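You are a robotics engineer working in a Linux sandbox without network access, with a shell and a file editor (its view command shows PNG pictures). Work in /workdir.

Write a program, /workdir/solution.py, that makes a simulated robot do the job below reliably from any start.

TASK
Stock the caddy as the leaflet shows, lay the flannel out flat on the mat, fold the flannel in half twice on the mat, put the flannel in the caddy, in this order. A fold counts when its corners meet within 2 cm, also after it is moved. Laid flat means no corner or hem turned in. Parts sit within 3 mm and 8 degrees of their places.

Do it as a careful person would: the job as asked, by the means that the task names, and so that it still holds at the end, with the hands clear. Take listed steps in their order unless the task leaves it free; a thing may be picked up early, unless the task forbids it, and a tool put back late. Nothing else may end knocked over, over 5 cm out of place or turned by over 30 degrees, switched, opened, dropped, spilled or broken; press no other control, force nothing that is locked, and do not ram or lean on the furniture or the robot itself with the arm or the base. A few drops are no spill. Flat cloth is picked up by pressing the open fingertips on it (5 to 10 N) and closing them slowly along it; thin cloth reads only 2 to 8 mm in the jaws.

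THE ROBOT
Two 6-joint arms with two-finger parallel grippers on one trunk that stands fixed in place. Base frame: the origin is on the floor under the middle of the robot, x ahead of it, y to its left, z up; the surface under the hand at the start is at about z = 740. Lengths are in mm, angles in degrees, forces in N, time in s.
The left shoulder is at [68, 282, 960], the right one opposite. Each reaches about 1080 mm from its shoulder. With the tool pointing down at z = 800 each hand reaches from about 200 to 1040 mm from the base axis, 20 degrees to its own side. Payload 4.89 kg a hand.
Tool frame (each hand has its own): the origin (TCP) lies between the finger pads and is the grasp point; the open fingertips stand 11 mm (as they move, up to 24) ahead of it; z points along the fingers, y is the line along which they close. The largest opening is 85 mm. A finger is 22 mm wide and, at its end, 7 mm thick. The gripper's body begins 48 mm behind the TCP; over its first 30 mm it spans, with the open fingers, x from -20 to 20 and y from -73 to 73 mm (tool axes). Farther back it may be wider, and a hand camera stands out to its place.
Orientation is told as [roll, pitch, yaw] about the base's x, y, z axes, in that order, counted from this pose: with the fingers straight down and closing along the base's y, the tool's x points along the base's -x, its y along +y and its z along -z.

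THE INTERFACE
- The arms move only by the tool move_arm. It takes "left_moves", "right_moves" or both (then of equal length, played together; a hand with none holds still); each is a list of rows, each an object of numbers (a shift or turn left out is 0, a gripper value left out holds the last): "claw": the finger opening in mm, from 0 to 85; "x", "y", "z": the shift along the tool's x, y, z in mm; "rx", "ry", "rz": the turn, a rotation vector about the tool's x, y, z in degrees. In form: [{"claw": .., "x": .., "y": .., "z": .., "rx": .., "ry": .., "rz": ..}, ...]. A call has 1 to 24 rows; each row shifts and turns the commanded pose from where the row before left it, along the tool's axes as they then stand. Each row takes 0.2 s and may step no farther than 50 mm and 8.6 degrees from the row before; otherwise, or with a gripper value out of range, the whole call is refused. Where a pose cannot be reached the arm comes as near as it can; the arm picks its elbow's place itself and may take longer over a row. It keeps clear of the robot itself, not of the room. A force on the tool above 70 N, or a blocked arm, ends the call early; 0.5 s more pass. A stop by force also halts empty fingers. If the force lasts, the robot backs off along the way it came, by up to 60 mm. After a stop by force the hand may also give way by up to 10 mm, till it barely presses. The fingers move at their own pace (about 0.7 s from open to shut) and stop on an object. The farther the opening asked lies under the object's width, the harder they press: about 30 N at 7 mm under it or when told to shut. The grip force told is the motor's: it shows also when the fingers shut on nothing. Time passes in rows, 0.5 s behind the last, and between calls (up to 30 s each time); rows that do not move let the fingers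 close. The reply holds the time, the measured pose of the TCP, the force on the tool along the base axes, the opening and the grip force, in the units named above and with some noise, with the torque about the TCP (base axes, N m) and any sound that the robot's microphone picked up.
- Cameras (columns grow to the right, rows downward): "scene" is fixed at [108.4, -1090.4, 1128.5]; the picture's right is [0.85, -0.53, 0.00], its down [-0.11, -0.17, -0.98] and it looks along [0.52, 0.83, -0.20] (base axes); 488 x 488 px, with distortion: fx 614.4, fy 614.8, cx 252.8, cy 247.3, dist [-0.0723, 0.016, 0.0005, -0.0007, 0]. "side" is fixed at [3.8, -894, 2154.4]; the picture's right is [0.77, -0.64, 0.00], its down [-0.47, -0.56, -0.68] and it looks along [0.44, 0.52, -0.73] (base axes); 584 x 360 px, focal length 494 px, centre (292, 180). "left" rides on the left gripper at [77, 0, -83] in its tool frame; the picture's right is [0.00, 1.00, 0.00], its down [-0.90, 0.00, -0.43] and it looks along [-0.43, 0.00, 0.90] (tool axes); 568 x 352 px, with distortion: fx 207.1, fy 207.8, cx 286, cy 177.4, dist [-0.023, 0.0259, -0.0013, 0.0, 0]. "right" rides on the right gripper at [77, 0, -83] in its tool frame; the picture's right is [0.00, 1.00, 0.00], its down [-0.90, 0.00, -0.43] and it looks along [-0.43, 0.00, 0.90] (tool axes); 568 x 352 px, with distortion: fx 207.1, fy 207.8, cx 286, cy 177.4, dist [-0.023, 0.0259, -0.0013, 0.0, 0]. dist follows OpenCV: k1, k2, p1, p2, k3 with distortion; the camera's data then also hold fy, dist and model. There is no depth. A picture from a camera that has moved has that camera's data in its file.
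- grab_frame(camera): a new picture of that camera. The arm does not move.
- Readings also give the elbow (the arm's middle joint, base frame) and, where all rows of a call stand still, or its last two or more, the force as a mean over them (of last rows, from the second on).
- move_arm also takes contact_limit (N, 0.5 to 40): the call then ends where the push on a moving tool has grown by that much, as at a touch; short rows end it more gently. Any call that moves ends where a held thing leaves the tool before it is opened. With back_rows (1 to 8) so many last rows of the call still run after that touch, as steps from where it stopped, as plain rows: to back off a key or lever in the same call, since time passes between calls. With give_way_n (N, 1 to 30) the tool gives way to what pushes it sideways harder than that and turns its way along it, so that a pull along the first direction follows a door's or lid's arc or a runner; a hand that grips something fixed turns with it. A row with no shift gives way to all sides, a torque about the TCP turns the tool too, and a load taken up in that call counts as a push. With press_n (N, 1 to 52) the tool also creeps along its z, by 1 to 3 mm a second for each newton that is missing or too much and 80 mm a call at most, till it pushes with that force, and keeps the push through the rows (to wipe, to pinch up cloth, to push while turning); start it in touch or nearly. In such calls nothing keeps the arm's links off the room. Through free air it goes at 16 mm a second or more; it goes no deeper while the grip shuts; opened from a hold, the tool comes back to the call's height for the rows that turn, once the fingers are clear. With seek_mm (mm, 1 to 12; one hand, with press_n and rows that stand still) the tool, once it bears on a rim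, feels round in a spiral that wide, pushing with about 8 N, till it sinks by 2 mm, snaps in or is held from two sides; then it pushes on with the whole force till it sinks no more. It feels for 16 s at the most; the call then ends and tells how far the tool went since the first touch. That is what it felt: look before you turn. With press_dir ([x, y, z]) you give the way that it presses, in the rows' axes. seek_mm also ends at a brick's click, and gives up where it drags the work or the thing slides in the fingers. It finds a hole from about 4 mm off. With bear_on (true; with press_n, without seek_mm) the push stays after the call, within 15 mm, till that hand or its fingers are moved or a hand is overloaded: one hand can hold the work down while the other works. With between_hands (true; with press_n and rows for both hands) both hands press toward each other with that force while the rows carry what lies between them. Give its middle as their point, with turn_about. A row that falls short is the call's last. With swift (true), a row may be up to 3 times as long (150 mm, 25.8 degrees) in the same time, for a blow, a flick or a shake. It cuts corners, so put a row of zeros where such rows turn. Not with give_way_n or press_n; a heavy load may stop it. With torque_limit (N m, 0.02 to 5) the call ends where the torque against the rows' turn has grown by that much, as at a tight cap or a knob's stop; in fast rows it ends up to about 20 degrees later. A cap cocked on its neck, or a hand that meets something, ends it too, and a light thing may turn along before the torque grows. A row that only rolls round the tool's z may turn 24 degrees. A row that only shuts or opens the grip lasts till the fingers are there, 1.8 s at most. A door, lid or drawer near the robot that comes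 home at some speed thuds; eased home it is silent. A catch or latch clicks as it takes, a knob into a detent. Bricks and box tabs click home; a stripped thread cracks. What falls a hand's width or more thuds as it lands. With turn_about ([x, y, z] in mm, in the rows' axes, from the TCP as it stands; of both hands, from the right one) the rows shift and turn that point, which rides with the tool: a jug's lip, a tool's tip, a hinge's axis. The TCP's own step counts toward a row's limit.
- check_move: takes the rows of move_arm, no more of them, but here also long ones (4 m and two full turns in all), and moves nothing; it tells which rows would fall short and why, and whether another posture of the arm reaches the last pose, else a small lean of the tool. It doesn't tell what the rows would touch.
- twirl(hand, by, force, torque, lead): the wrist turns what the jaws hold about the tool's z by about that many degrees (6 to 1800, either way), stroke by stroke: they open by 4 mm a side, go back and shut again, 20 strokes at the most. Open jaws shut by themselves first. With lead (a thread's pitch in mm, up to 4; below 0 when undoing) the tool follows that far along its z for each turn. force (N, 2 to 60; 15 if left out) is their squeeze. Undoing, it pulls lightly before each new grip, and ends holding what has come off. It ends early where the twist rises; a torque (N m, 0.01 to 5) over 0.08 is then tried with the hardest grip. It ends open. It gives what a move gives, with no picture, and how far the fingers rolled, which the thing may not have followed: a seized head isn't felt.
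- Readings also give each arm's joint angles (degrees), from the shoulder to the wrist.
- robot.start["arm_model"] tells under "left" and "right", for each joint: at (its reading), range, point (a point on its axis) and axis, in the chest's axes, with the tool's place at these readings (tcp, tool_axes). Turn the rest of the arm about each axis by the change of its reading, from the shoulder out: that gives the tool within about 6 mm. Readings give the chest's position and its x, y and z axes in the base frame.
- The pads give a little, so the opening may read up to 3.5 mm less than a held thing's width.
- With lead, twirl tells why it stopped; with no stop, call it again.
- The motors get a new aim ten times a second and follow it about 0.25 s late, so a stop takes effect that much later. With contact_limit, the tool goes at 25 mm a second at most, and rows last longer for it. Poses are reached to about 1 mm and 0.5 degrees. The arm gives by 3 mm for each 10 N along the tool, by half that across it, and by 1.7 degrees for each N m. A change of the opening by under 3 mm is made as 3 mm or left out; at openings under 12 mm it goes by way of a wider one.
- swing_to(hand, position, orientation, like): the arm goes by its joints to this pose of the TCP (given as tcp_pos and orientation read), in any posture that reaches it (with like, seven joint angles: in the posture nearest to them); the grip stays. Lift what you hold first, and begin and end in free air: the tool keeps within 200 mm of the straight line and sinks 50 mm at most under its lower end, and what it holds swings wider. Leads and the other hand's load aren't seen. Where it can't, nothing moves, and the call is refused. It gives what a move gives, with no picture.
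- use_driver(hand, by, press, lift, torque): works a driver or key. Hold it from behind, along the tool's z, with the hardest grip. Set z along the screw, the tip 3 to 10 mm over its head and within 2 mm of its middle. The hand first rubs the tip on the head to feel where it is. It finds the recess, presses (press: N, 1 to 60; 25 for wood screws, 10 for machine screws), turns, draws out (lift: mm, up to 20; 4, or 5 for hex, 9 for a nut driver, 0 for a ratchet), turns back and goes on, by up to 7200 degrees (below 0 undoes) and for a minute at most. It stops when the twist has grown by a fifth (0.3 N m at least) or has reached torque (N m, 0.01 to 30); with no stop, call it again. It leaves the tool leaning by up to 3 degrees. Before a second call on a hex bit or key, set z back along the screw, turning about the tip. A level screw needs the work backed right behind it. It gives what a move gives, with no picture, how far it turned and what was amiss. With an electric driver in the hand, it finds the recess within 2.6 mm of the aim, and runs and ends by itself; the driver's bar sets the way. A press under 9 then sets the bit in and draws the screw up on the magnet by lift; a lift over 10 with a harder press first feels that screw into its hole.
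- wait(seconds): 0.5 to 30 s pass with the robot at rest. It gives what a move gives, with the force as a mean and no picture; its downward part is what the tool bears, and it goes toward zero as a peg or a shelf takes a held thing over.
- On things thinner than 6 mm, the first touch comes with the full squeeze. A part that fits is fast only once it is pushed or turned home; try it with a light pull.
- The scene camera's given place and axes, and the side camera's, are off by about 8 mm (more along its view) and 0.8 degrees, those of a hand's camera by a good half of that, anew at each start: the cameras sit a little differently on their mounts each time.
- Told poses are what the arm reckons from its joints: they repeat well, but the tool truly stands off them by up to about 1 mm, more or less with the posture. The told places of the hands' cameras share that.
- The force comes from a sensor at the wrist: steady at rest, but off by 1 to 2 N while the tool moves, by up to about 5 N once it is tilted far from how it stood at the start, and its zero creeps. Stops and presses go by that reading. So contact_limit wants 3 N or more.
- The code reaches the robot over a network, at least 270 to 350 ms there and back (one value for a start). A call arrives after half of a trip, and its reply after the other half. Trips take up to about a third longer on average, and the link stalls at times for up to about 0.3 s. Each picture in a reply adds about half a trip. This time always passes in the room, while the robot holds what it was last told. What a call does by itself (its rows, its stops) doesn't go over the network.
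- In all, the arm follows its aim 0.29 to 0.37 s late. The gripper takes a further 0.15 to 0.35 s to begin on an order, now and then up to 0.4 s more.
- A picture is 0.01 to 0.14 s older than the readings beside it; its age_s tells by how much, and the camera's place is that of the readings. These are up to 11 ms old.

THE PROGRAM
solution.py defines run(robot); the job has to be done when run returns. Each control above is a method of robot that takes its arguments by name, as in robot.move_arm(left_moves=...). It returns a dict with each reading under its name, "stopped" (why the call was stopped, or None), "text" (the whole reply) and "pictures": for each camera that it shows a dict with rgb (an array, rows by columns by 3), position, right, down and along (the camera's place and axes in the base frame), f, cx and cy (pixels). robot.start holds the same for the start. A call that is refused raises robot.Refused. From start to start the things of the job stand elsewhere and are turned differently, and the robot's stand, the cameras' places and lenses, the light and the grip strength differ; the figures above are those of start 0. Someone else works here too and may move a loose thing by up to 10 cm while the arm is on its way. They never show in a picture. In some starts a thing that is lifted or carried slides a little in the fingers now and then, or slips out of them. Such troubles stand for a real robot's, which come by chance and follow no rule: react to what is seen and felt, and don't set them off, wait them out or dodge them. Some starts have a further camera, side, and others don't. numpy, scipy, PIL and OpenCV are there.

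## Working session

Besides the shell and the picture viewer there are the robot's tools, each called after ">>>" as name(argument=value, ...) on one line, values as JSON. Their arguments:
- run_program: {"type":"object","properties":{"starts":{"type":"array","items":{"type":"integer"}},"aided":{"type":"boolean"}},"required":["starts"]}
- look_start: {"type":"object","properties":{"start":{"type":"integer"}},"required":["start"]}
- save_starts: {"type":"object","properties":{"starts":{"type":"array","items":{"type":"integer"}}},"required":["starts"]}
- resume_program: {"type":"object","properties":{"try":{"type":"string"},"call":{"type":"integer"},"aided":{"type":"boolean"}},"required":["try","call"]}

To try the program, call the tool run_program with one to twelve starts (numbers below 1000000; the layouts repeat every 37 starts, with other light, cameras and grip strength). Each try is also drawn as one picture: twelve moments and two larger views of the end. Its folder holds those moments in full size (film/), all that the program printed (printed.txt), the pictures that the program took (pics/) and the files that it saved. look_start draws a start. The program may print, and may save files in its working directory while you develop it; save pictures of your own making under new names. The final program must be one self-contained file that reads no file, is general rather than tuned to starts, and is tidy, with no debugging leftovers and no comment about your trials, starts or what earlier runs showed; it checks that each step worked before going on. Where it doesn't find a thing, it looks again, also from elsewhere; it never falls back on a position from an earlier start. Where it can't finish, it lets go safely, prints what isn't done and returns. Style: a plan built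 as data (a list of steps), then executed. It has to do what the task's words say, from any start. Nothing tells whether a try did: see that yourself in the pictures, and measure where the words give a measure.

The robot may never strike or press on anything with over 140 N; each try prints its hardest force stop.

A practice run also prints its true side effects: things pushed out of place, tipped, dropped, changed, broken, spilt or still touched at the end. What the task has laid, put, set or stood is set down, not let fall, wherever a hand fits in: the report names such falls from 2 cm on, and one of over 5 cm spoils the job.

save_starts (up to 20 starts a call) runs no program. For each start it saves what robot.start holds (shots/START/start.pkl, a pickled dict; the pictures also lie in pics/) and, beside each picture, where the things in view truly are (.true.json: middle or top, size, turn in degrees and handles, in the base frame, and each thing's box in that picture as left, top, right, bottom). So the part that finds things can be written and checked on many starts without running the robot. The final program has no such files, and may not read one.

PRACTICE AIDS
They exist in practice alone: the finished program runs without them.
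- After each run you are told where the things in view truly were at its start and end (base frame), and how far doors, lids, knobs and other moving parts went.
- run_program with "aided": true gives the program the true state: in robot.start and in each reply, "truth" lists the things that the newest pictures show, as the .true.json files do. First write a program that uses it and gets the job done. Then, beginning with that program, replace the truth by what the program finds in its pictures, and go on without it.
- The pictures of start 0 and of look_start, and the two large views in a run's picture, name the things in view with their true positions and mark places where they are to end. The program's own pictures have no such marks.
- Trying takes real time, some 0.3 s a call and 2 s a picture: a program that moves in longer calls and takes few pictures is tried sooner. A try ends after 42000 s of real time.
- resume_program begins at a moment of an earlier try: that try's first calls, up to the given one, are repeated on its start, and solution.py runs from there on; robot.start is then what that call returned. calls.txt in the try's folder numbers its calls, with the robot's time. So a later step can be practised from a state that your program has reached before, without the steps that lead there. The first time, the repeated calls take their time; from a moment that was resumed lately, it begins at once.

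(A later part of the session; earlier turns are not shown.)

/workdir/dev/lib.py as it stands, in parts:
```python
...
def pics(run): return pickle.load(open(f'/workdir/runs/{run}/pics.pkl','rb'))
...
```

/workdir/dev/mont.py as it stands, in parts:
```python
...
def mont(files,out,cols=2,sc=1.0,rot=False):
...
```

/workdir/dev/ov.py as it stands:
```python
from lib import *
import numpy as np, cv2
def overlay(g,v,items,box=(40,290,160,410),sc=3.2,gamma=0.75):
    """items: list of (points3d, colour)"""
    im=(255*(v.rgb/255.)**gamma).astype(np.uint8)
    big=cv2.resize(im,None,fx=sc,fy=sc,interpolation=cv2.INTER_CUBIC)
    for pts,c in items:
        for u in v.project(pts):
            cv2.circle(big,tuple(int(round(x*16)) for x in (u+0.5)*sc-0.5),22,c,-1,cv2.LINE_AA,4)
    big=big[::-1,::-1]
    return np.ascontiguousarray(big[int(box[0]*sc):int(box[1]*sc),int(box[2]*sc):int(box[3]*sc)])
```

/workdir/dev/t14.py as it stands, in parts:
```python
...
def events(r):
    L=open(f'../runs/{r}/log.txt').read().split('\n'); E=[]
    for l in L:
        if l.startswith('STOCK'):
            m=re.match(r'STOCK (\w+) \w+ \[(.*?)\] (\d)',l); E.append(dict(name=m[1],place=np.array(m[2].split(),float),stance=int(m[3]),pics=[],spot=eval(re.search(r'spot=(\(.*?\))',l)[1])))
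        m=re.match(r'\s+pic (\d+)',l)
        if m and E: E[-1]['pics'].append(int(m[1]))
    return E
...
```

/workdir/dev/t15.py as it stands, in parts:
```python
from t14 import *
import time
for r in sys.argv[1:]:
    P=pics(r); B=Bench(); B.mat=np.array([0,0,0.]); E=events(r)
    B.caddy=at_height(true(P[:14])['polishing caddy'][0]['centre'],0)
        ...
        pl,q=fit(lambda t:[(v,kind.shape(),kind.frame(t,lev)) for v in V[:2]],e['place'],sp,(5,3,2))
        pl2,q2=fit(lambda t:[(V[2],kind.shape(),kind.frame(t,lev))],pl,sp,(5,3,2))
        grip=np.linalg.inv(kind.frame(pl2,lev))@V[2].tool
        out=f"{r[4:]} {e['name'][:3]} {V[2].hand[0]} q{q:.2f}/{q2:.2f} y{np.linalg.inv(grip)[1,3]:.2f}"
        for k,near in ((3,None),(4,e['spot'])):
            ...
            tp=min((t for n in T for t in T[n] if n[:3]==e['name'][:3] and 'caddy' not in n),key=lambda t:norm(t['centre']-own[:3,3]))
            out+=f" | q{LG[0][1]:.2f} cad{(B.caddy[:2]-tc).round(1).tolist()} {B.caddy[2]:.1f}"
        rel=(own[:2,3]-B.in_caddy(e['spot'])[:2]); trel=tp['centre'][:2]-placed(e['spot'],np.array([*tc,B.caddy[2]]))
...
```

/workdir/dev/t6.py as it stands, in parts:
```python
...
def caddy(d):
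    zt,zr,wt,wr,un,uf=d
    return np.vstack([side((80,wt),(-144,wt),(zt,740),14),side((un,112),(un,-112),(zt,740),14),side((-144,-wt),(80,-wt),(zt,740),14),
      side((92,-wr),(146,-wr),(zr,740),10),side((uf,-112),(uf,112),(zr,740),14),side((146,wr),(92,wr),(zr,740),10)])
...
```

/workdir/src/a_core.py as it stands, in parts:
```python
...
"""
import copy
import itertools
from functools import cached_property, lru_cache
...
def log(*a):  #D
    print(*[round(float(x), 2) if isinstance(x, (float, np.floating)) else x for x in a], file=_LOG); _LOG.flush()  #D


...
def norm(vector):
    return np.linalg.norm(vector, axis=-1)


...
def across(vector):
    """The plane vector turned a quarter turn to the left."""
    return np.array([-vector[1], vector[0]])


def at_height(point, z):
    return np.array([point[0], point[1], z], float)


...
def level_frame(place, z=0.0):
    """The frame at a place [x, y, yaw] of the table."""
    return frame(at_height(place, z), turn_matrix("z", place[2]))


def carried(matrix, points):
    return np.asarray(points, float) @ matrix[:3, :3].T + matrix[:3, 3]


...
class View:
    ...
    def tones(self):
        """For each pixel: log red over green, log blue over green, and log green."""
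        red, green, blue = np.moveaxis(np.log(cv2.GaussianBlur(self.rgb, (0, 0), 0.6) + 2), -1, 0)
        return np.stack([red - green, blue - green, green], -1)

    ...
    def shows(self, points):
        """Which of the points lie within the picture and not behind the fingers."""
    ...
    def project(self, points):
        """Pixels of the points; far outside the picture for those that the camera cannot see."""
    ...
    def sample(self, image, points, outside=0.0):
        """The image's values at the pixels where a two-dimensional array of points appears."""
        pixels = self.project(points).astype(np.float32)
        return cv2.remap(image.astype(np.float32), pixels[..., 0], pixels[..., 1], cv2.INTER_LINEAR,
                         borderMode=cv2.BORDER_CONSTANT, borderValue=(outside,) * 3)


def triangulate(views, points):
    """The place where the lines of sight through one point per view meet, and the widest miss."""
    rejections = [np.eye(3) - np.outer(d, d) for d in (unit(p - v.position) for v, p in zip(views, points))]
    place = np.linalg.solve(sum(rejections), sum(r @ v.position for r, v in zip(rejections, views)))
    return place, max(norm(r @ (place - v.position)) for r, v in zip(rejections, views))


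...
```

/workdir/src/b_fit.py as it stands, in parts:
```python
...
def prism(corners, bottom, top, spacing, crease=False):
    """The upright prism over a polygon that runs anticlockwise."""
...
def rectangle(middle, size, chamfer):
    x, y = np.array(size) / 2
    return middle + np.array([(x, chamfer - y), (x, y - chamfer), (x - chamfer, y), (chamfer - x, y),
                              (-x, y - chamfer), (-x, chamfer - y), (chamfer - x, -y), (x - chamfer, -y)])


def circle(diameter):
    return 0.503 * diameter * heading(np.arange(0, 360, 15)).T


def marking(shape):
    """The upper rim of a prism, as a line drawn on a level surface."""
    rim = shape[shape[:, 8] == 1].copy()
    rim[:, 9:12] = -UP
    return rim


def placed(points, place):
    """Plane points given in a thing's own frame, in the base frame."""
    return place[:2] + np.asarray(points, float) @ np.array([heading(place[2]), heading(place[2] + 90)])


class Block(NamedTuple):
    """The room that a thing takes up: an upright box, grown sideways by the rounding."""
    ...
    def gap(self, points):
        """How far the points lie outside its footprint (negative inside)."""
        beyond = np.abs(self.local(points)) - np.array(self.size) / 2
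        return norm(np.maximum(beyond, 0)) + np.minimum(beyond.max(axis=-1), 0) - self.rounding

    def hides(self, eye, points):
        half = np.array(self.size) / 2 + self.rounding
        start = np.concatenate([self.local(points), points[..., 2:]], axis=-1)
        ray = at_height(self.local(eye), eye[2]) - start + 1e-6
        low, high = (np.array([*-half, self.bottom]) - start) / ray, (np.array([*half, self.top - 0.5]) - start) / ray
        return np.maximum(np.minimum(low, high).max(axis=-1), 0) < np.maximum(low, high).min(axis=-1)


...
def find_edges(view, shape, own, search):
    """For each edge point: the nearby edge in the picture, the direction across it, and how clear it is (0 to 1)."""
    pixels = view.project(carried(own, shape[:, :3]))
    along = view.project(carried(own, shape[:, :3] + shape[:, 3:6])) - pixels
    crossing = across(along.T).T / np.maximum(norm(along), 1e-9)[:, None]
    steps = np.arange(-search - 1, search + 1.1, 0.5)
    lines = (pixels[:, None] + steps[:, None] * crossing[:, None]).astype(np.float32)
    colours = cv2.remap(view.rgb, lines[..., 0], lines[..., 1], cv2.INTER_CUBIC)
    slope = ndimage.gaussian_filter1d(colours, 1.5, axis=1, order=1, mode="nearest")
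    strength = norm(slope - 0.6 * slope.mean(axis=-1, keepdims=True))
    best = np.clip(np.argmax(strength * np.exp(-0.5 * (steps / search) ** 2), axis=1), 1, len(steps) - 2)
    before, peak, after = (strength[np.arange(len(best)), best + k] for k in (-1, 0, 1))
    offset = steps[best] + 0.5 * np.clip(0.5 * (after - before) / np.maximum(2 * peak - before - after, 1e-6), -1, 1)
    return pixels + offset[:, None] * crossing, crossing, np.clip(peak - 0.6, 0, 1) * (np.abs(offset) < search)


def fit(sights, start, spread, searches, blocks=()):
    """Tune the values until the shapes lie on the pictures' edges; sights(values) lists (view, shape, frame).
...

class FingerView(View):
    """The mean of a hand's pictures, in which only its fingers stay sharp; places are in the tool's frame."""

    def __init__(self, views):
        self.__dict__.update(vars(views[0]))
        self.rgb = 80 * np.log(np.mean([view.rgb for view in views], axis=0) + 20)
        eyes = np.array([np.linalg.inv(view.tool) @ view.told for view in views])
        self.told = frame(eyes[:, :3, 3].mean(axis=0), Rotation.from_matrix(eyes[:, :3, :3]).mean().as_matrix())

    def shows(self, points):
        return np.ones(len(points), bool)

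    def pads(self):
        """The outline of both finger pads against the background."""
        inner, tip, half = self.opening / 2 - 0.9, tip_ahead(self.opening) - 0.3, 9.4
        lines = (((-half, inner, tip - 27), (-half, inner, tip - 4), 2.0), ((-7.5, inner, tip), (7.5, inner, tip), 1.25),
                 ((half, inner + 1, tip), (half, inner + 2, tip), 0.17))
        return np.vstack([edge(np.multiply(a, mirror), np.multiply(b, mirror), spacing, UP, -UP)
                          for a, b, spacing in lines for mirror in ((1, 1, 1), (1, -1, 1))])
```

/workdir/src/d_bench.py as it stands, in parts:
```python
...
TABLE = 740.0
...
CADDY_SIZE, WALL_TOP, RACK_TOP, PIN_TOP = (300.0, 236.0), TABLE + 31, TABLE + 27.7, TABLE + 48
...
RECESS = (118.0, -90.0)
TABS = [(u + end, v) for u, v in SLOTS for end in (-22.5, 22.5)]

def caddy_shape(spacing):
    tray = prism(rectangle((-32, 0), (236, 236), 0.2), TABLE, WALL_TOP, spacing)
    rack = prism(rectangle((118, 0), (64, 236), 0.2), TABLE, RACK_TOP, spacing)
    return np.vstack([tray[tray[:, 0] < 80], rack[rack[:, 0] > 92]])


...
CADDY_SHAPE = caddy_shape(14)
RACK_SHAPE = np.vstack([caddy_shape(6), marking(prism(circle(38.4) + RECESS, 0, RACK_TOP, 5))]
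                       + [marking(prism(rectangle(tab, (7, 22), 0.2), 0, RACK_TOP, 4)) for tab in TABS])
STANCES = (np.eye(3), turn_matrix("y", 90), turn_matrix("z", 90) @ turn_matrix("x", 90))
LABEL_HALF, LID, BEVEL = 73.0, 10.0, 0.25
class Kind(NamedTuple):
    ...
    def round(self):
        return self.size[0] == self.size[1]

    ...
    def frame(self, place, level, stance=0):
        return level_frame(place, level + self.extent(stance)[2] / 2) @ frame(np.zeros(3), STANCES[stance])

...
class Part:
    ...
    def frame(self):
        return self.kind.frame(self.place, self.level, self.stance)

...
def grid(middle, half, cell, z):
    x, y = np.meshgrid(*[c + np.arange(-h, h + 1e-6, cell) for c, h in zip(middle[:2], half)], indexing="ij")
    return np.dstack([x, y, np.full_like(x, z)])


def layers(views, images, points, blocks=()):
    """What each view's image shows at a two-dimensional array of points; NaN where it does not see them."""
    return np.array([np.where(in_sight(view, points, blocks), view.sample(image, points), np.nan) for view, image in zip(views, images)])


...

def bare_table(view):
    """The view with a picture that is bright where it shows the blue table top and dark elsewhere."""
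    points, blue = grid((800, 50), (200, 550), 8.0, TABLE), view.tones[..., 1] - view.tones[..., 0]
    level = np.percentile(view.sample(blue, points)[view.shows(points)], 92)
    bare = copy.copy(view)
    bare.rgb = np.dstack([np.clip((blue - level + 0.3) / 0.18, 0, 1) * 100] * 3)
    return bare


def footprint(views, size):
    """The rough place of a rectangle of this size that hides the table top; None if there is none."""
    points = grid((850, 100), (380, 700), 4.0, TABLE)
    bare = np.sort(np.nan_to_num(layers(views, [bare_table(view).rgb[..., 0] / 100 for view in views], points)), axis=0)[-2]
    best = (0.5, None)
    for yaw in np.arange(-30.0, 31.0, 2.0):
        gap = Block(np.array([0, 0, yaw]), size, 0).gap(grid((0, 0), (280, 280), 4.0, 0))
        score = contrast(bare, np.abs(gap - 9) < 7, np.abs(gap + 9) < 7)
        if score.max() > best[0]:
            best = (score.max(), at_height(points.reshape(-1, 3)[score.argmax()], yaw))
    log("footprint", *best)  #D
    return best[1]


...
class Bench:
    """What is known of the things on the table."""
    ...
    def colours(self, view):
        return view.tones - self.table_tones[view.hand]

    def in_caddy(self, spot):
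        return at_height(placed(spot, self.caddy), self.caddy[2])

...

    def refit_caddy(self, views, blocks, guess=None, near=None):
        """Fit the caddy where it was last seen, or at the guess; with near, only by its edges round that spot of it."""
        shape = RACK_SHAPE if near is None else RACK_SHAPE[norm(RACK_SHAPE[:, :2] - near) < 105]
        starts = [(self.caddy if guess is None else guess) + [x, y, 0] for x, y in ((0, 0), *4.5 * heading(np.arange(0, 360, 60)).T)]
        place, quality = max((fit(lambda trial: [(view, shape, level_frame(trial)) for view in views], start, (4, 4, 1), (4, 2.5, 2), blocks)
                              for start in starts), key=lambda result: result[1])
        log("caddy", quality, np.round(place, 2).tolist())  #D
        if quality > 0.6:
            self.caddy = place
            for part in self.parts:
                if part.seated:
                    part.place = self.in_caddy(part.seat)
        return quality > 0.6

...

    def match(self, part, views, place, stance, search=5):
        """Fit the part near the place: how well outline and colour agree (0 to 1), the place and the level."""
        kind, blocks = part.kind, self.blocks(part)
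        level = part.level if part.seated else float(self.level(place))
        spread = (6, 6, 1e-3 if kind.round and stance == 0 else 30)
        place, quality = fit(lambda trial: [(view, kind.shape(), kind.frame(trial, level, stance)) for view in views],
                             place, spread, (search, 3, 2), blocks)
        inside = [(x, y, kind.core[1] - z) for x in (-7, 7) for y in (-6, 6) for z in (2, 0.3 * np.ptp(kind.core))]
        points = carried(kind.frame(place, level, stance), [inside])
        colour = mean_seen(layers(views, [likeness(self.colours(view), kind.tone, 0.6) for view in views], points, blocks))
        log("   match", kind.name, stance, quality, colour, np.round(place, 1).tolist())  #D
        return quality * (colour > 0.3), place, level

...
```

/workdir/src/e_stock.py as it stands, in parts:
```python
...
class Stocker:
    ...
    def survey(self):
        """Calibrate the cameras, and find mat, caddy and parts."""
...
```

```bash
cd /workdir && python - <<'E'
p='/workdir/src/d_bench.py'; s=open(p).read()
old=s[s.index('    def refit_caddy(self, view'):s.index('    def match(self')]
new='''    def wood_shift(self, views, place, blocks):
        """By how much the bare wood in the pictures lies off that of a caddy at the place."""
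        points, scores = grid(place, (200, 170), 1.0, RACK_TOP), 0.0
        tabs = np.any([Block(at_height(placed(tab, place), place[2]), (7, 22), 0).gap(points) < 0 for tab in TABS], axis=0)
        for view in views:
            wood = norm(self.colours(view)[..., :2] - WOOD) < 0.16
            seen = np.nan_to_num(layers([view], [wood - 0.5], points, blocks)[0]).astype(np.float32)
            behind = view.position + (points - view.position) * (view.position[2] - TABLE) / (view.position[2] - RACK_TOP)
            solid = Block(place, CADDY_SIZE, RACK_TOP + 1).hides(view.position, behind) & ~tabs
            scores += cv2.matchTemplate(seen, (solid - 0.5).astype(np.float32)[15:-15, 15:-15], cv2.TM_CCORR)
        shifts = grid((0, 0), (15, 15), 1.0, 0.0)
        return shifts.reshape(-1, 3)[np.argmax(scores - 0.3 * norm(shifts) ** 2)]

    def refit_caddy(self, views, blocks, guess=None, near=None):
        """Fit the caddy where it was last seen, or at the guess; with near, only by its edges round that spot of it."""
        guess = self.caddy if guess is None else guess
        shape = RACK_SHAPE if near is None else RACK_SHAPE[norm(RACK_SHAPE[:, :2] - near) < 105]
        shift = self.wood_shift(views, guess, blocks)
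        place, quality = fit(lambda trial: [(view, shape, level_frame(trial)) for view in views], guess + shift, (2, 2, 0.7), (3.5, 2.5, 2), blocks)
        log("caddy", quality, np.round(place, 2).tolist(), shift[:2], (place - guess - shift)[:2])  #D
        if quality > 0.6:
            self.caddy = place
            for part in self.parts:
                if part.seated:
                    part.place = self.in_caddy(part.seat)
        return quality > 0.6

'''
s=s.replace(old,new).replace("TABS = [","WOOD = (0.32, -0.43)\nTABS = [")
open(p,'w').write(s)
E
cd dev; python - <<'E'
s=open('t15.py').read()
s=s.replace("from t14 import *","from t14 import *\nimport t10")
s=s.replace("B=Bench(); B.mat=np.array([0,0,0.]); E=events(r)","B=Bench(); B.mat=np.array([0,0,0.]); E=events(r); B.table_tones=t10.survey(P)[0].table_tones")
s=s.replace("pl2,q2=fit(lambda t:[(V[2],kind.shape(),kind.frame(t,lev))],pl,sp,(5,3,2))","pl2,q2=pl,q")
s=s.replace("{B.caddy[2]:.1f}\"","{B.caddy[2]:.1f} s{LG[0][3]}{LG[0][4]}\"").replace("q{q:.2f}/{q2:.2f}","q{q:.2f}")
open('t15.py','w').write(s)
E
(python t15.py 014_start0 014_start1 014_start14 >/tmp/o1 2>&1 & python t15.py 014_start15 014_start22 014_start24 > /tmp/o2 2>&1; wait); cat /tmp/o1 /tmp/o2
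```

```text
start0 red r q0.94 y-0.62 | q0.87 cad[0.6, 0.1] -0.1 s[0. 0.][0.6 0.1] | q1.00 cad[1.1, -0.2] -0.0 s[0. 0.][ 0.4 -0.3] rel [-0.8, -0.6] err [-0.8, -0.6] z -0.0 0.1s
start0 gre l q0.89 y-0.75 | q0.79 cad[0.3, -1.0] 0.4 s[-4. -2.][1.2 0.2] | q0.95 cad[0.2, -1.0] 0.4 s[0. 0.][-0. -0.] rel [2.6, 4.8] err [-0.8, 1.6] z 0.4 0.1s
start0 whi r q0.92 y0.65 | q0.88 cad[0.7, 1.0] 0.2 s[1. 7.][-0.5 -5. ] | q0.70 cad[0.6, 6.5] 0.2 s[0. 6.][-0.1 -0.5] rel [-0.5, -6.8] err [-0.6, -6.3] z -0.2 0.2s
start0 fel r q0.98 y-0.36 | q0.87 cad[0.7, -0.6] 0.1 s[ 1. -8.][-0.9  0.9] | q0.81 cad[0.7, -0.4] 0.0 s[ 0. -1.][-0.1  1.2] rel [-0.1, -0.7] err [-0.1, 0.4] z 0.1 0.2s
start0 fel r q0.98 y-0.28 | q0.84 cad[0.8, -0.7] 0.2 s[ 0. -2.][0.1 1.7] | q0.92 cad[0.7, -0.5] 0.1 s[ 0. -2.][-0.   2.2] rel [-0.1, 0.6] err [-0.1, 0.7] z -0.3 0.2s
start0 pol r q0.83 y0.08 | q0.87 cad[0.5, -0.2] 0.1 s[0. 0.][-0.2  0.3] | q0.68 cad[0.6, -12.1] 0.2 s[  0. -12.][0.1 0.1] rel [-0.2, 12.2] err [0.1, 12.5] z -0.1 0.2s
start1 red r q0.86 y0.18 | q0.83 cad[-1.7, -0.4] -0.3 s[-2. -1.][0.3 0.6] | q0.96 cad[-0.9, -0.8] -0.1 s[0. 1.][ 0.8 -1.4] rel [-1.0, 0.7] err [0.1, 0.5] z 2.9 0.1s
start1 gre r q0.96 y-0.41 | q0.79 cad[-1.4, -0.0] -1.4 s[4. 4.][ 0.4 -2.2] | q0.64 cad[-1.4, 0.1] -1.3 s[0. 1.][ 0.1 -0.9] rel [0.2, -0.5] err [0.5, -1.2] z -0.4 0.1s
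start1 whi r q0.80 y0.25 | q0.70 cad[-1.5, -0.2] -1.8 s[0. 3.][ 0.9 -1.3] | q0.73 cad[-0.6, -0.8] -1.6 s[1. 3.][-0.1 -3.6] rel [1.0, -0.4] err [0.6, 0.2] z 4.0 0.2s
start1 fel r q0.99 y0.18 | q0.36 cad[-0.6, -1.8] -1.6 s[0. 9.][-0.2  0.1] | q0.44 cad[-0.6, -1.8] -1.6 s[ 0. 10.][-0.2  0. ] rel [-2.1, 0.3] err [-0.5, 0.9] z 0.4 0.2s
start1 fel r q0.99 y0.65 | q0.55 cad[-0.6, -0.8] -1.6 s[3. 4.][-4.   0.6] | q0.84 cad[-1.4, -0.4] -1.4 s[2. 2.][-2.8 -1.6] rel [-0.9, 0.0] err [-1.1, -0.9] z 0.5 0.2s
start1 pol r q0.85 y0.15 | q0.49 cad[-1.4, 0.6] -1.4 s[10.  0.][-3.9 -1.4] | q0.91 cad[-0.6, -0.8] -1.4 s[0. 0.][ 0.7 -1.4] rel [-1.4, 0.8] err [-0.7, -1.2] z 0.6 0.2s
start14 red l q0.92 y-0.34 | q0.99 cad[-0.1, -0.2] 0.1 s[0. 0.][-0.1 -0.2] | q1.00 cad[-0.1, -0.0] 0.1 s[1. 0.][-1.   0.2] rel [0.6, -2.6] err [0.5, -1.5] z 0.7 0.2s
start14 gre r q0.89 y0.71 | q0.97 cad[0.5, 0.9] 0.0 s[1. 7.][-0.4 -6.1] | q0.61 cad[0.3, 10.1] -0.1 s[0. 9.][-0.2  0.2] rel [-0.1, -9.8] err [-1.0, -9.9] z -0.2 0.1s
start14 whi l q0.85 y-0.21 | q0.79 cad[0.4, -1.5] -0.5 s[  0. -12.][0.1 0.4] | q0.99 cad[0.4, -1.9] -0.4 s[0. 0.][-0.  -0.4] rel [-0.5, 0.8] err [-0.4, -0.0] z -0.0 0.2s
start14 fel l q0.95 y0.31 | q0.85 cad[0.1, 0.2] -0.5 s[1. 1.][-1.3  0.1] | q0.78 cad[-0.3, 0.6] -0.6 s[1. 0.][-1.3  0.3] rel [0.5, -0.9] err [-0.7, -1.1] z 0.4 0.2s
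start14 fel l q0.98 y-0.07 | q0.90 cad[1.0, -2.0] -0.8 s[ 1. -4.][0.3 1.4] | q0.86 cad[0.9, -4.0] -0.8 s[ 0. -2.][-0.1  0. ] rel [0.4, 1.4] err [-0.3, 2.7] z -0.3 0.2s
start14 pol r q0.77 y0.21 | q0.89 cad[16.2, -0.6] 0.2 s[15.  5.][ 1.4 -1.5] | q0.60 cad[16.2, -0.6] 0.2 s[6. 1.][-0.2 -0.9] rel [-17.8, -0.1] err [-16.4, 0.4] z 0.3 0.2s
start15 red l q0.86 y0.16 | q0.73 cad[-0.2, 0.2] -0.0 s[-1.  0.][0.8 0.2] | q0.98 cad[-0.5, 0.5] -0.2 s[ 0. -1.][-0.3  1.2] rel [0.4, 0.9] err [0.7, 0.5] z -0.4 0.1s
start15 gre r q0.77 y-0.16 | q0.74 cad[-2.0, -0.4] 0.7 s[-1.  8.][ 1.5 -3.9] | q0.82 cad[-8.8, -2.4] -1.4 s[-5. -2.][-1.8  0. ] rel [7.5, -1.8] err [7.5, 2.4] z -0.3 0.2s
start15 gre l q0.90 y-0.09 | q0.53 cad[-8.8, -2.4] -1.4 s[4. 2.][4.1 0.2] | q0.51 cad[-8.8, -2.4] -1.4 s[4. 3.][ 3.8 -0.9] rel [4.1, 6.0] err [8.4, 2.2] z -0.0 0.1s
start15 whi r q0.79 y0.05 | q0.68 cad[-3.3, 1.6] -0.4 s[ 4. 11.][ 0.4 -5.9] | q1.00 cad[-1.3, 1.6] 0.3 s[-2.  0.][ 4. -0.] rel [1.4, -5.7] err [0.4, -1.9] z -0.0 0.2s
start15 whi l q0.84 y-0.00 | q0.59 cad[-1.3, 1.6] 0.3 s[ 0. -2.][1.1 0.4] | q0.62 cad[-0.3, 0.3] 0.5 s[ 1. -2.][0.1 0.7] rel [-1.3, 3.2] err [-0.5, 0.3] z -0.1 0.2s
start15 fel r q0.95 y0.79 | q0.42 cad[0.7, -0.7] 0.5 s[-3.  8.][ 0.3 -2.2] | q0.50 cad[0.7, -0.7] 0.5 s[-3.  9.][0.4 0.1] rel [-2.1, 2.3] err [-3.0, 0.4] z -0.4 0.2s
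start15 fel l q1.00 y-0.32 | q0.97 cad[0.4, -0.2] 0.7 s[-1. -1.][-0.3  1.5] | q1.00 cad[0.3, -0.3] 0.8 s[ 0. -2.][-0.1  1.9] rel [-0.4, 2.0] err [-0.8, -0.4] z -0.2 0.2s
start15 pol r q0.81 y-1.35 | q0.90 cad[-0.8, -0.5] 1.3 s[1. 3.][-1.1 -3.2] | q0.83 cad[-1.0, -0.5] 1.4 s[1. 0.][-1.2  0.1] rel [-1.5, 1.7] err [-1.4, 1.5] z -0.8 0.3s
start22 red r q0.98 y0.23 | q0.92 cad[0.8, -0.7] -0.1 s[ 1. -1.][-0.2  0.3] | q0.97 cad[1.0, -0.7] -0.1 s[0. 1.][ 0.2 -1. ] rel [-0.5, 0.2] err [-0.4, 0.0] z 0.2 0.1s
start22 gre r q0.92 y0.51 | q1.00 cad[0.3, -0.7] -0.0 s[-2.  6.][ 0.4 -6. ] | q0.72 cad[0.1, 5.1] -0.1 s[0. 7.][-0.2 -1.3] rel [-0.1, -5.7] err [-1.0, -5.9] z 0.2 0.1s
start22 whi r q0.94 y-0.10 | q0.99 cad[0.1, -0.4] -0.4 s[ 0. -2.][-0.1 -5.5] | q0.77 cad[-0.2, 4.9] -0.5 s[0. 5.][-0.2  0.3] rel [0.3, -7.5] err [0.5, -5.5] z -0.1 0.2s
start22 fel r q0.98 y0.32 | q0.84 cad[-0.2, 0.1] -0.6 s[ 0. -2.][-0.1 -3.8] | q0.71 cad[-0.3, 1.0] -0.6 s[0. 3.][-0.  -2.1] rel [-0.1, -1.8] err [-0.2, -2.0] z 0.0 0.2s
start22 fel r q1.00 y-0.50 | q0.84 cad[0.5, -0.8] -0.6 s[0. 0.][-0.2 -0.9] | q0.81 cad[0.3, -0.9] -0.6 s[0. 1.][-0.2 -1.1] rel [0.8, -1.0] err [0.4, -0.1] z -0.8 0.2s
start22 pol r q0.83 y-0.02 | q0.88 cad[-1.1, -1.1] -0.8 s[1. 0.][-2.4 -1.2] | q0.88 cad[0.5, -1.3] -0.8 s[2. 0.][-0.4 -0.2] rel [-0.9, 7.6] err [-0.1, 0.1] z -0.3 0.2s
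start24 red r q0.94 y0.26 | q0.89 cad[0.9, 0.7] -0.2 s[1. 1.][-0.1 -0.3] | q0.95 cad[0.9, 0.0] 0.0 s[0. 0.][-0.1 -0.6] rel [-0.1, 0.3] err [0.9, 0.3] z -0.4 0.1s
start24 gre r q0.82 y-0.47 | q0.64 cad[-0.1, 0.1] 0.1 s[-3. -1.][0.  1.1] | q1.00 cad[1.5, -3.9] 0.2 s[-1. -4.][2.7 0. ] rel [-0.2, 5.9] err [-1.2, 4.7] z -0.1 0.1s
```

```bash
cd /workdir/dev; cat > t17.py <<'E'
from t14 import *
import t10
ims=[]
for r,k in (('014_start22',1),('014_start0',5),('014_start1',3)):
    P=pics(r); e=events(r)[k]; B=Bench(); B.table_tones=t10.survey(P)[0].table_tones
    v=view(g,P[e['pics'][4]])
    d=norm(B.colours(v)[...,:2]-WOOD)
    ims+=[v.rgb.astype(np.uint8)[::-1,::-1],np.dstack([255*(d<0.16),255*(d<0.16),255*(d<0.22)]).astype(np.uint8)[::-1,::-1]]
mont(ims,'/workdir/v/a.png',2,1.0)
E
python t17.py
```

```text
(no output)
```

View /workdir/v/a.png

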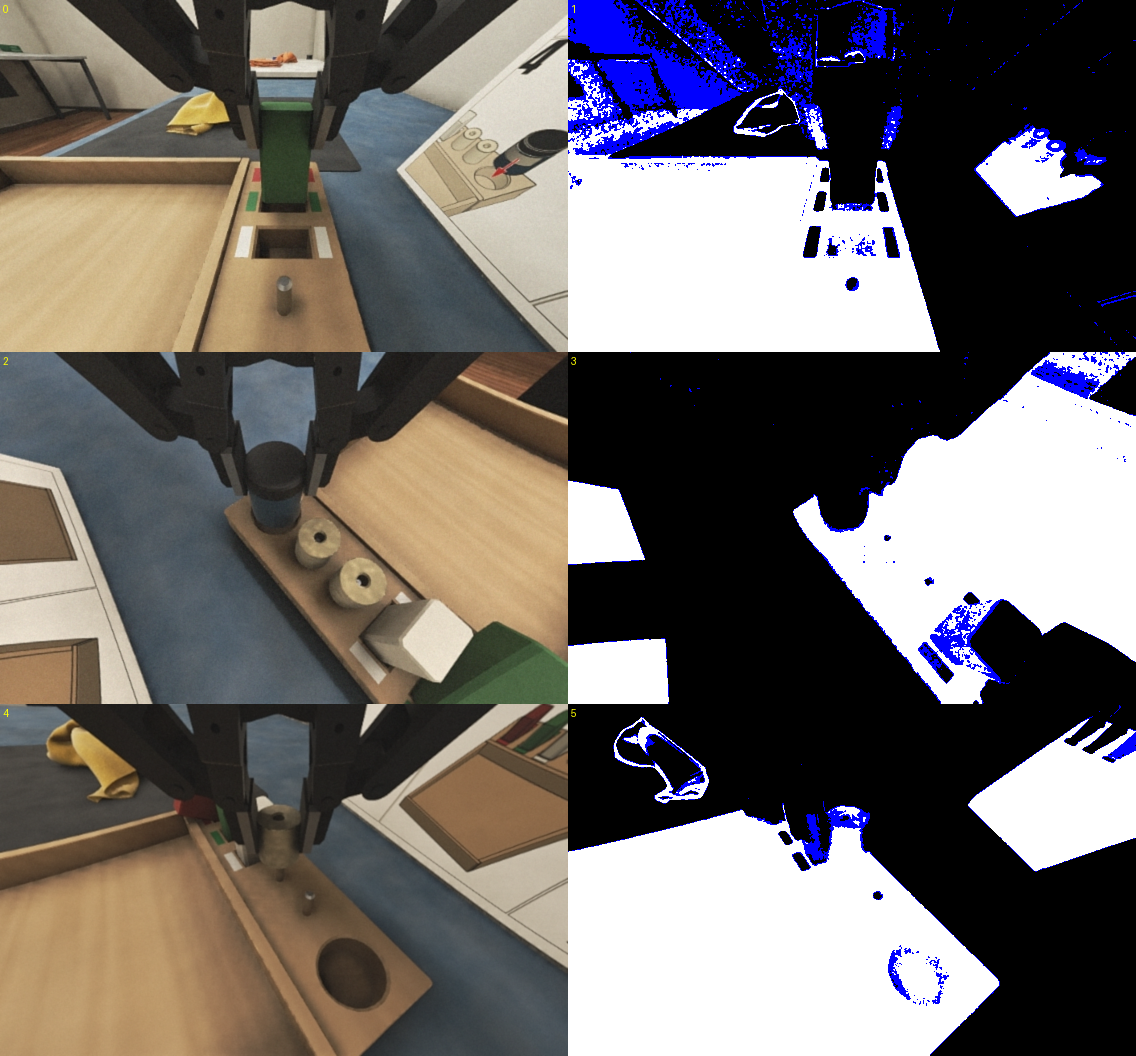

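```bash
cd /workdir && python - <<'E'
p='/workdir/src/d_bench.py'; s=open(p).read()
old=s[s.index('    def wood_shift(self'):s.index('    def refit_caddy(self')]
s=s.replace(old,'')
old=s[s.index('        guess = self.caddy if guess is None'):s.index('        if quality > 0.6:\n            self.caddy')]
new='''        place = self.caddy if guess is None else guess
        shape = RACK_SHAPE if near is None else RACK_SHAPE[norm(RACK_SHAPE[:, :2] - near) < 105]
        woods = [Silhouette(view, (norm(self.colours(view)[..., :2] - WOOD) - 0.1) / 0.16) for view in views]
        for pictures, spread, searches in ((woods, (6, 6, 2), (14, 8, 4)), (views, (2, 2, 0.5), (2.5, 2))):
            p0 = place  #D
            place, quality = fit(lambda trial: [(view, shape, level_frame(trial)) for view in pictures], place, spread, searches, blocks)
        log("caddy", quality, np.round(place, 2).tolist(), (p0 - self.caddy)[:2], (place - p0)[:2])  #D
'''
s=s.replace(old,new)
old=s[s.index('def bare_table(view)'):s.index('def footprint(')]
new='''def bare_table(view):
    """The silhouette of all that hides the blue table top."""
    points, blue = grid((800, 50), (200, 550), 8.0, TABLE), view.tones[..., 1] - view.tones[..., 0]
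    level = np.percentile(view.sample(blue, points)[view.shows(points)], 92)
    return Silhouette(view, (blue - level + 0.3) / 0.18)


'''
s=s.replace(old,new)
s=s.replace("[bare_table(view).rgb[..., 0] / 100 for view in views]","[bare_table(view).outside for view in views]")
old=s[s.index('RACK_SHAPE = '):s.index('STANCES = ')]
new='''RACK_SHAPE = np.vstack([caddy_shape(6), marking(circle(38.4) + RECESS, RACK_TOP)]
                       + [marking(rectangle(tab, (7, 22), 0.2), RACK_TOP) for tab in TABS])
'''
s=s.replace(old,new)
open(p,'w').write(s)
p='/workdir/src/b_fit.py'; s=open(p).read()
old=s[s.index('def marking('):s.index('def placed(')]
new='''def marking(corners, z):
    """The border of a patch, or of a hole, in a level surface."""
    shape = prism(corners, z - 1, z, 4.0, crease=True)
    shape[:, 9:12] *= -1
    return shape[shape[:, 8] == 1]


'''
s=s.replace(old,new)
old=s[s.index('    along = view.project(carried(own, shape[:, :3] + shape[:, 3:6]))'):s.index('    best = np.clip(np.argmax')]
new='''    along, outward = (view.project(carried(own, shape[:, :3] + shape[:, k:k + 3])) - pixels for k in (3, 9))
    crossing = across(along.T).T / np.maximum(norm(along), 1e-9)[:, None]
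    crossing *= np.sign((crossing * outward).sum(axis=1, keepdims=True))
    steps = np.arange(-search - 1, search + 1.1, 0.5)
    strength = view.edge_strength((pixels[:, None] + steps[:, None] * crossing[:, None]).astype(np.float32))
'''
s=s.replace(old,new)
s=s.replace('''class FingerView(View):''','''class Silhouette(View):
    """A view that tells for each pixel how surely (0 to 1) it lies outside a thing."""

    def __init__(self, view, outside):
        self.__dict__.update(vars(view))
        self.outside = np.clip(outside, 0, 1).astype(np.float32)

    def edge_strength(self, lines):
        return np.maximum(40 * slopes(self.outside, lines), 0)


class FingerView(View):''')
open(p,'w').write(s)
p='/workdir/src/a_core.py'; s=open(p).read()
s=s.replace('''

def triangulate(''','''
    def edge_strength(self, lines):
        """How fast the colour changes along these lines of pixels; changes of shade count less."""
        slope = slopes(self.rgb, lines)
        return norm(slope - 0.6 * slope.mean(axis=-1, keepdims=True))


def slopes(image, lines):
    return ndimage.gaussian_filter1d(cv2.remap(image, lines[..., 0], lines[..., 1], cv2.INTER_CUBIC), 1.5, axis=1, order=1, mode="nearest")


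def triangulate(''').replace("import copy\n","")
open(p,'w').write(s)
E
cd dev; (python t15.py 014_start0 014_start1 014_start14 >/tmp/o1 2>&1 & python t15.py 014_start15 014_start22 014_start24 > /tmp/o2 2>&1; wait); cat /tmp/o1 /tmp/o2
```

```text
start0 red r q0.94 y-0.62 | q0.87 cad[0.6, 0.1] -0.1 s[0.5 0.3][ 0.1 -0.2] | q1.00 cad[1.1, -0.2] -0.0 s[0.2 0. ][ 0.2 -0.3] rel [-0.8, -0.6] err [-0.8, -0.6] z -0.0 0.1s
start0 gre l q0.89 y-0.75 | q0.80 cad[0.3, -1.0] 0.4 s[-2.9 -2.5][0.1 0.8] | q0.95 cad[0.3, -1.1] 0.4 s[ 0.7 -1.3][-0.6  1.2] rel [2.6, 4.8] err [-0.8, 1.7] z 0.4 0.0s
start0 whi r q0.92 y0.65 | q0.87 cad[0.7, 1.0] 0.2 s[1.  3.2][-0.6 -1.1] | q0.98 cad[0.7, 0.4] 0.2 s[ 0.4 -2.2][-0.4  1.6] rel [-0.6, -0.6] err [-0.7, -0.1] z -0.2 0.1s
start0 fel r q0.98 y-0.36 | q0.89 cad[0.7, -0.6] 0.1 s[ 0.2 -0.5][-0.1 -0.4] | q0.81 cad[0.7, -0.4] 0.0 s[0.3 0. ][-0.4  0.2] rel [-0.1, -0.7] err [-0.1, 0.4] z 0.1 0.0s
start0 fel r q0.98 y-0.28 | q0.84 cad[0.8, -0.7] 0.2 s[-0.   0.1][ 0.1 -0.4] | q0.94 cad[0.7, -0.5] 0.1 s[-0.1  0.2][ 0.1 -0. ] rel [-0.1, 0.6] err [-0.1, 0.7] z -0.3 0.0s
start0 pol r q0.83 y0.08 | q0.90 cad[0.5, -0.2] 0.1 s[-0.3  0.1][0.  0.2] | q0.84 cad[0.6, -0.5] 0.1 s[0.4 0.2][-0.3 -0.5] rel [-0.1, 0.6] err [0.1, 0.9] z -0.1 0.0s
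start1 red r q0.86 y0.18 | q0.82 cad[-1.7, -0.4] -0.3 s[-1.9 -0.4][0.1 0. ] | q0.96 cad[-0.9, -0.8] -0.1 s[ 0.7 -0.3][ 0.2 -0.2] rel [-1.0, 0.7] err [0.1, 0.5] z 2.9 0.0s
start1 gre r q0.96 y-0.41 | q0.79 cad[-1.4, -0.0] -1.4 s[4.4 1.6][0.  0.2] | q0.64 cad[-1.4, 0.1] -1.3 s[0.2 0.1][-0.1 -0. ] rel [0.2, -0.4] err [0.5, -1.2] z -0.4 0.0s
start1 whi r q0.80 y0.25 | q0.70 cad[-1.5, -0.2] -1.8 s[1.  1.5][-0.1  0.2] | q0.73 cad[-0.5, -0.8] -1.6 s[ 1.  -0.3][-0.1 -0.3] rel [1.0, -0.4] err [0.5, 0.3] z 4.0 0.0s
start1 fel r q0.99 y0.18 | q0.87 cad[-0.6, 0.6] -2.0 s[-0.2  3.9][ 0.1 -1.4] | q0.73 cad[-0.9, -0.3] -1.6 s[-0.6 -1.4][0.3 0.5] rel [-1.7, -1.3] err [-0.1, -0.5] z 0.4 0.0s
start1 fel r q0.99 y0.65 | q0.69 cad[-1.2, -0.2] -1.5 s[-0.5 -0.2][ 0.2 -0.7] | q0.84 cad[-1.4, -0.5] -1.4 s[-0.5  0.2][ 0.3 -0.5] rel [-0.8, 0.0] err [-1.0, -0.9] z 0.5 0.0s
start1 pol r q0.85 y0.15 | q0.77 cad[-1.1, -0.7] -1.4 s[ 0.3 -0.3][ 0.1 -0.9] | q0.91 cad[-0.6, -0.8] -1.4 s[-0.2  0.8][ 0.7 -1. ] rel [-1.4, 0.8] err [-0.7, -1.2] z 0.6 0.0s
start14 red l q0.92 y-0.34 | q0.99 cad[-0.1, -0.2] 0.1 s[-0.2  0.9][ 0.1 -1.1] | q1.00 cad[-0.1, 0.1] -0.0 s[-0.1  1. ][-0.  -0.8] rel [0.6, -2.6] err [0.6, -1.6] z 0.7 0.0s
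start14 gre r q0.89 y0.71 | q0.97 cad[0.5, 0.9] -0.0 s[0.5 1.8][ 0.1 -1. ] | q0.99 cad[0.3, 1.7] -0.1 s[-0.1  0.4][-0.1  0.4] rel [-0.1, -1.2] err [-1.0, -1.5] z -0.2 0.0s
start14 whi l q0.85 y-0.21 | q0.82 cad[0.5, -1.7] -0.5 s[ 0.6 -3.7][-0.5  0.4] | q0.99 cad[0.4, -2.0] -0.3 s[ 0.4 -0.6][-0.4  0.3] rel [-0.6, 0.8] err [-0.4, 0.1] z -0.0 0.0s
start14 fel l q0.95 y0.31 | q0.80 cad[0.1, 0.2] -0.4 s[1.2 1.4][-1.5 -0.1] | q0.78 cad[-0.3, 0.6] -0.5 s[1.  0.1][-1.4  0.2] rel [0.5, -0.9] err [-0.7, -1.0] z 0.4 0.0s
start14 fel l q0.98 y-0.07 | q0.90 cad[1.0, -2.0] -0.8 s[ 1.4 -1.6][-0.2 -0.9] | q1.00 cad[0.9, -2.2] -0.8 s[ 0.1 -0.7][-0.2  0.5] rel [0.3, -0.5] err [-0.4, 0.9] z -0.3 0.0s
start14 pol r q0.77 y0.21 | q1.00 cad[-0.1, -0.5] 0.1 s[-0.3  2.5][ 0.2 -0.8] | q0.90 cad[-0.3, -0.4] 0.2 s[1.4 0.7][-1.5 -0.6] rel [-1.2, -0.1] err [0.1, 0.3] z 0.3 0.0s
start15 red l q0.86 y0.16 | q0.78 cad[-0.2, 0.2] 0.0 s[ 0.1 -0.3][-0.3  0.5] | q0.98 cad[-0.4, 0.4] -0.2 s[ 0.6 -0.8][-0.9  1. ] rel [0.4, 0.9] err [0.7, 0.6] z -0.4 0.0s
start15 gre r q0.77 y-0.16 | q0.75 cad[-2.0, -0.6] 0.7 s[0.6 3.8][-0.2  0.3] | q1.00 cad[-2.1, -0.6] 0.3 s[-2. -0.][1.9 0. ] rel [0.9, -2.2] err [0.9, 0.5] z -0.3 0.0s
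start15 gre l q0.90 y-0.09 | q0.58 cad[-2.1, -0.6] 0.3 s[ 1.3 -0.1][0.3 0.4] | q0.56 cad[-2.1, -0.6] 0.3 s[ 1.3 -0.5][0.1 0.5] rel [-0.9, 0.7] err [1.8, 0.3] z -0.0 0.0s
start15 whi r q0.79 y0.05 | q0.74 cad[-1.3, -0.7] 1.0 s[-0.2  0.6][-0.   0.3] | q1.00 cad[-1.3, -0.8] 0.8 s[-1.8 -0.1][1.8 0. ] rel [1.3, -2.9] err [0.4, 0.5] z -0.0 0.0s
start15 whi l q0.84 y-0.00 | q0.56 cad[-1.3, -0.8] 0.8 s[1.3 0.6][-0.2 -0. ] | q0.59 cad[-1.3, -0.8] 0.8 s[1.6 0. ][-0.6  0.7] rel [-0.2, 3.8] err [0.5, 1.3] z -0.1 0.0s
start15 fel r q0.95 y0.79 | q0.83 cad[-1.9, 1.5] 0.8 s[-1.4  3.9][-0.1 -0.6] | q0.76 cad[-1.7, 1.8] 0.7 s[0.2 0.3][0. 0.] rel [0.2, -0.6] err [-0.6, -2.1] z -0.4 0.0s
start15 fel l q1.00 y-0.32 | q0.98 cad[0.4, -0.2] 0.7 s[ 1.1 -0.8][ 0.  -1.3] | q1.00 cad[0.3, -0.2] 0.7 s[-0.2  0.2][ 0.1 -0.2] rel [-0.4, 2.0] err [-0.8, -0.5] z -0.2 0.0s
start15 pol r q0.81 y-1.35 | q0.90 cad[-0.8, -0.6] 1.3 s[ 0.6 -0.2][-0.7 -0.1] | q0.83 cad[-1.0, -0.3] 1.3 s[1.3 1.3][-1.4 -1. ] rel [-1.4, 1.7] err [-1.4, 1.4] z -0.8 0.0s
start22 red r q0.98 y0.23 | q0.91 cad[0.8, -0.7] -0.1 s[ 1.  -0.6][-0.2 -0. ] | q0.97 cad[1.0, -0.7] -0.1 s[0.  0.4][ 0.2 -0.4] rel [-0.5, 0.2] err [-0.4, 0.0] z 0.2 0.0s
start22 gre r q0.92 y0.51 | q1.00 cad[0.3, -0.7] -0.0 s[-1.8  1.3][ 0.1 -1.2] | q1.00 cad[0.2, -0.6] 0.0 s[ 0.1 -0.5][-0.2  0.5] rel [-0.1, -0.2] err [-1.1, -0.2] z 0.2 0.0s
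start22 whi r q0.94 y-0.10 | q0.99 cad[0.1, -0.4] -0.4 s[0.3 0.7][-0.4 -2.5] | q1.00 cad[-0.2, -0.3] -0.5 s[-0.  -0.7][-0.3  0.8] rel [0.4, -2.3] err [0.6, -0.3] z -0.1 0.0s
start22 fel r q0.98 y0.32 | q0.81 cad[-0.2, 0.1] -0.6 s[0.7 0.1][-0.7 -0.7] | q0.47 cad[-0.2, 0.1] -0.6 s[-0.4 -1.4][0.2 1.2] rel [-0.1, -0.9] err [-0.3, -1.1] z 0.0 0.0s
start22 fel r q1.00 y-0.50 | q0.82 cad[0.5, -0.8] -0.6 s[0.2 0.7][-0.5 -0.6] | q0.83 cad[0.3, -1.0] -0.5 s[-0.2 -0. ][-0.1 -0.2] rel [0.8, -1.0] err [0.4, -0.0] z -0.8 0.0s
start22 pol r q0.83 y-0.02 | q0.89 cad[-0.9, -1.2] -0.8 s[ 0.9 -0.1][-2.1 -1. ] | q0.90 cad[0.5, -1.3] -0.8 s[2.  0.9][-0.6 -1. ] rel [-0.9, 7.7] err [-0.2, 0.0] z -0.3 0.0s
start24 red r q0.94 y0.26 | q0.91 cad[0.9, 0.7] -0.2 s[0.9 0.7][ 0. -0.] | q0.95 cad[0.9, 0.0] 0.0 s[-0.2 -0.6][ 0.1 -0.1] rel [-0.1, 0.3] err [0.9, 0.4] z -0.4 0.0s
start24 gre r q0.82 y-0.47 | q0.61 cad[0.6, 1.0] -0.3 s[-2.3  0.3][-0.   0.6] | q1.00 cad[1.5, 1.0] 0.3 s[1.4 0. ][-0.4 -0. ] rel [-0.2, 1.1] err [-1.2, -0.1] z -0.1 0.0s
```

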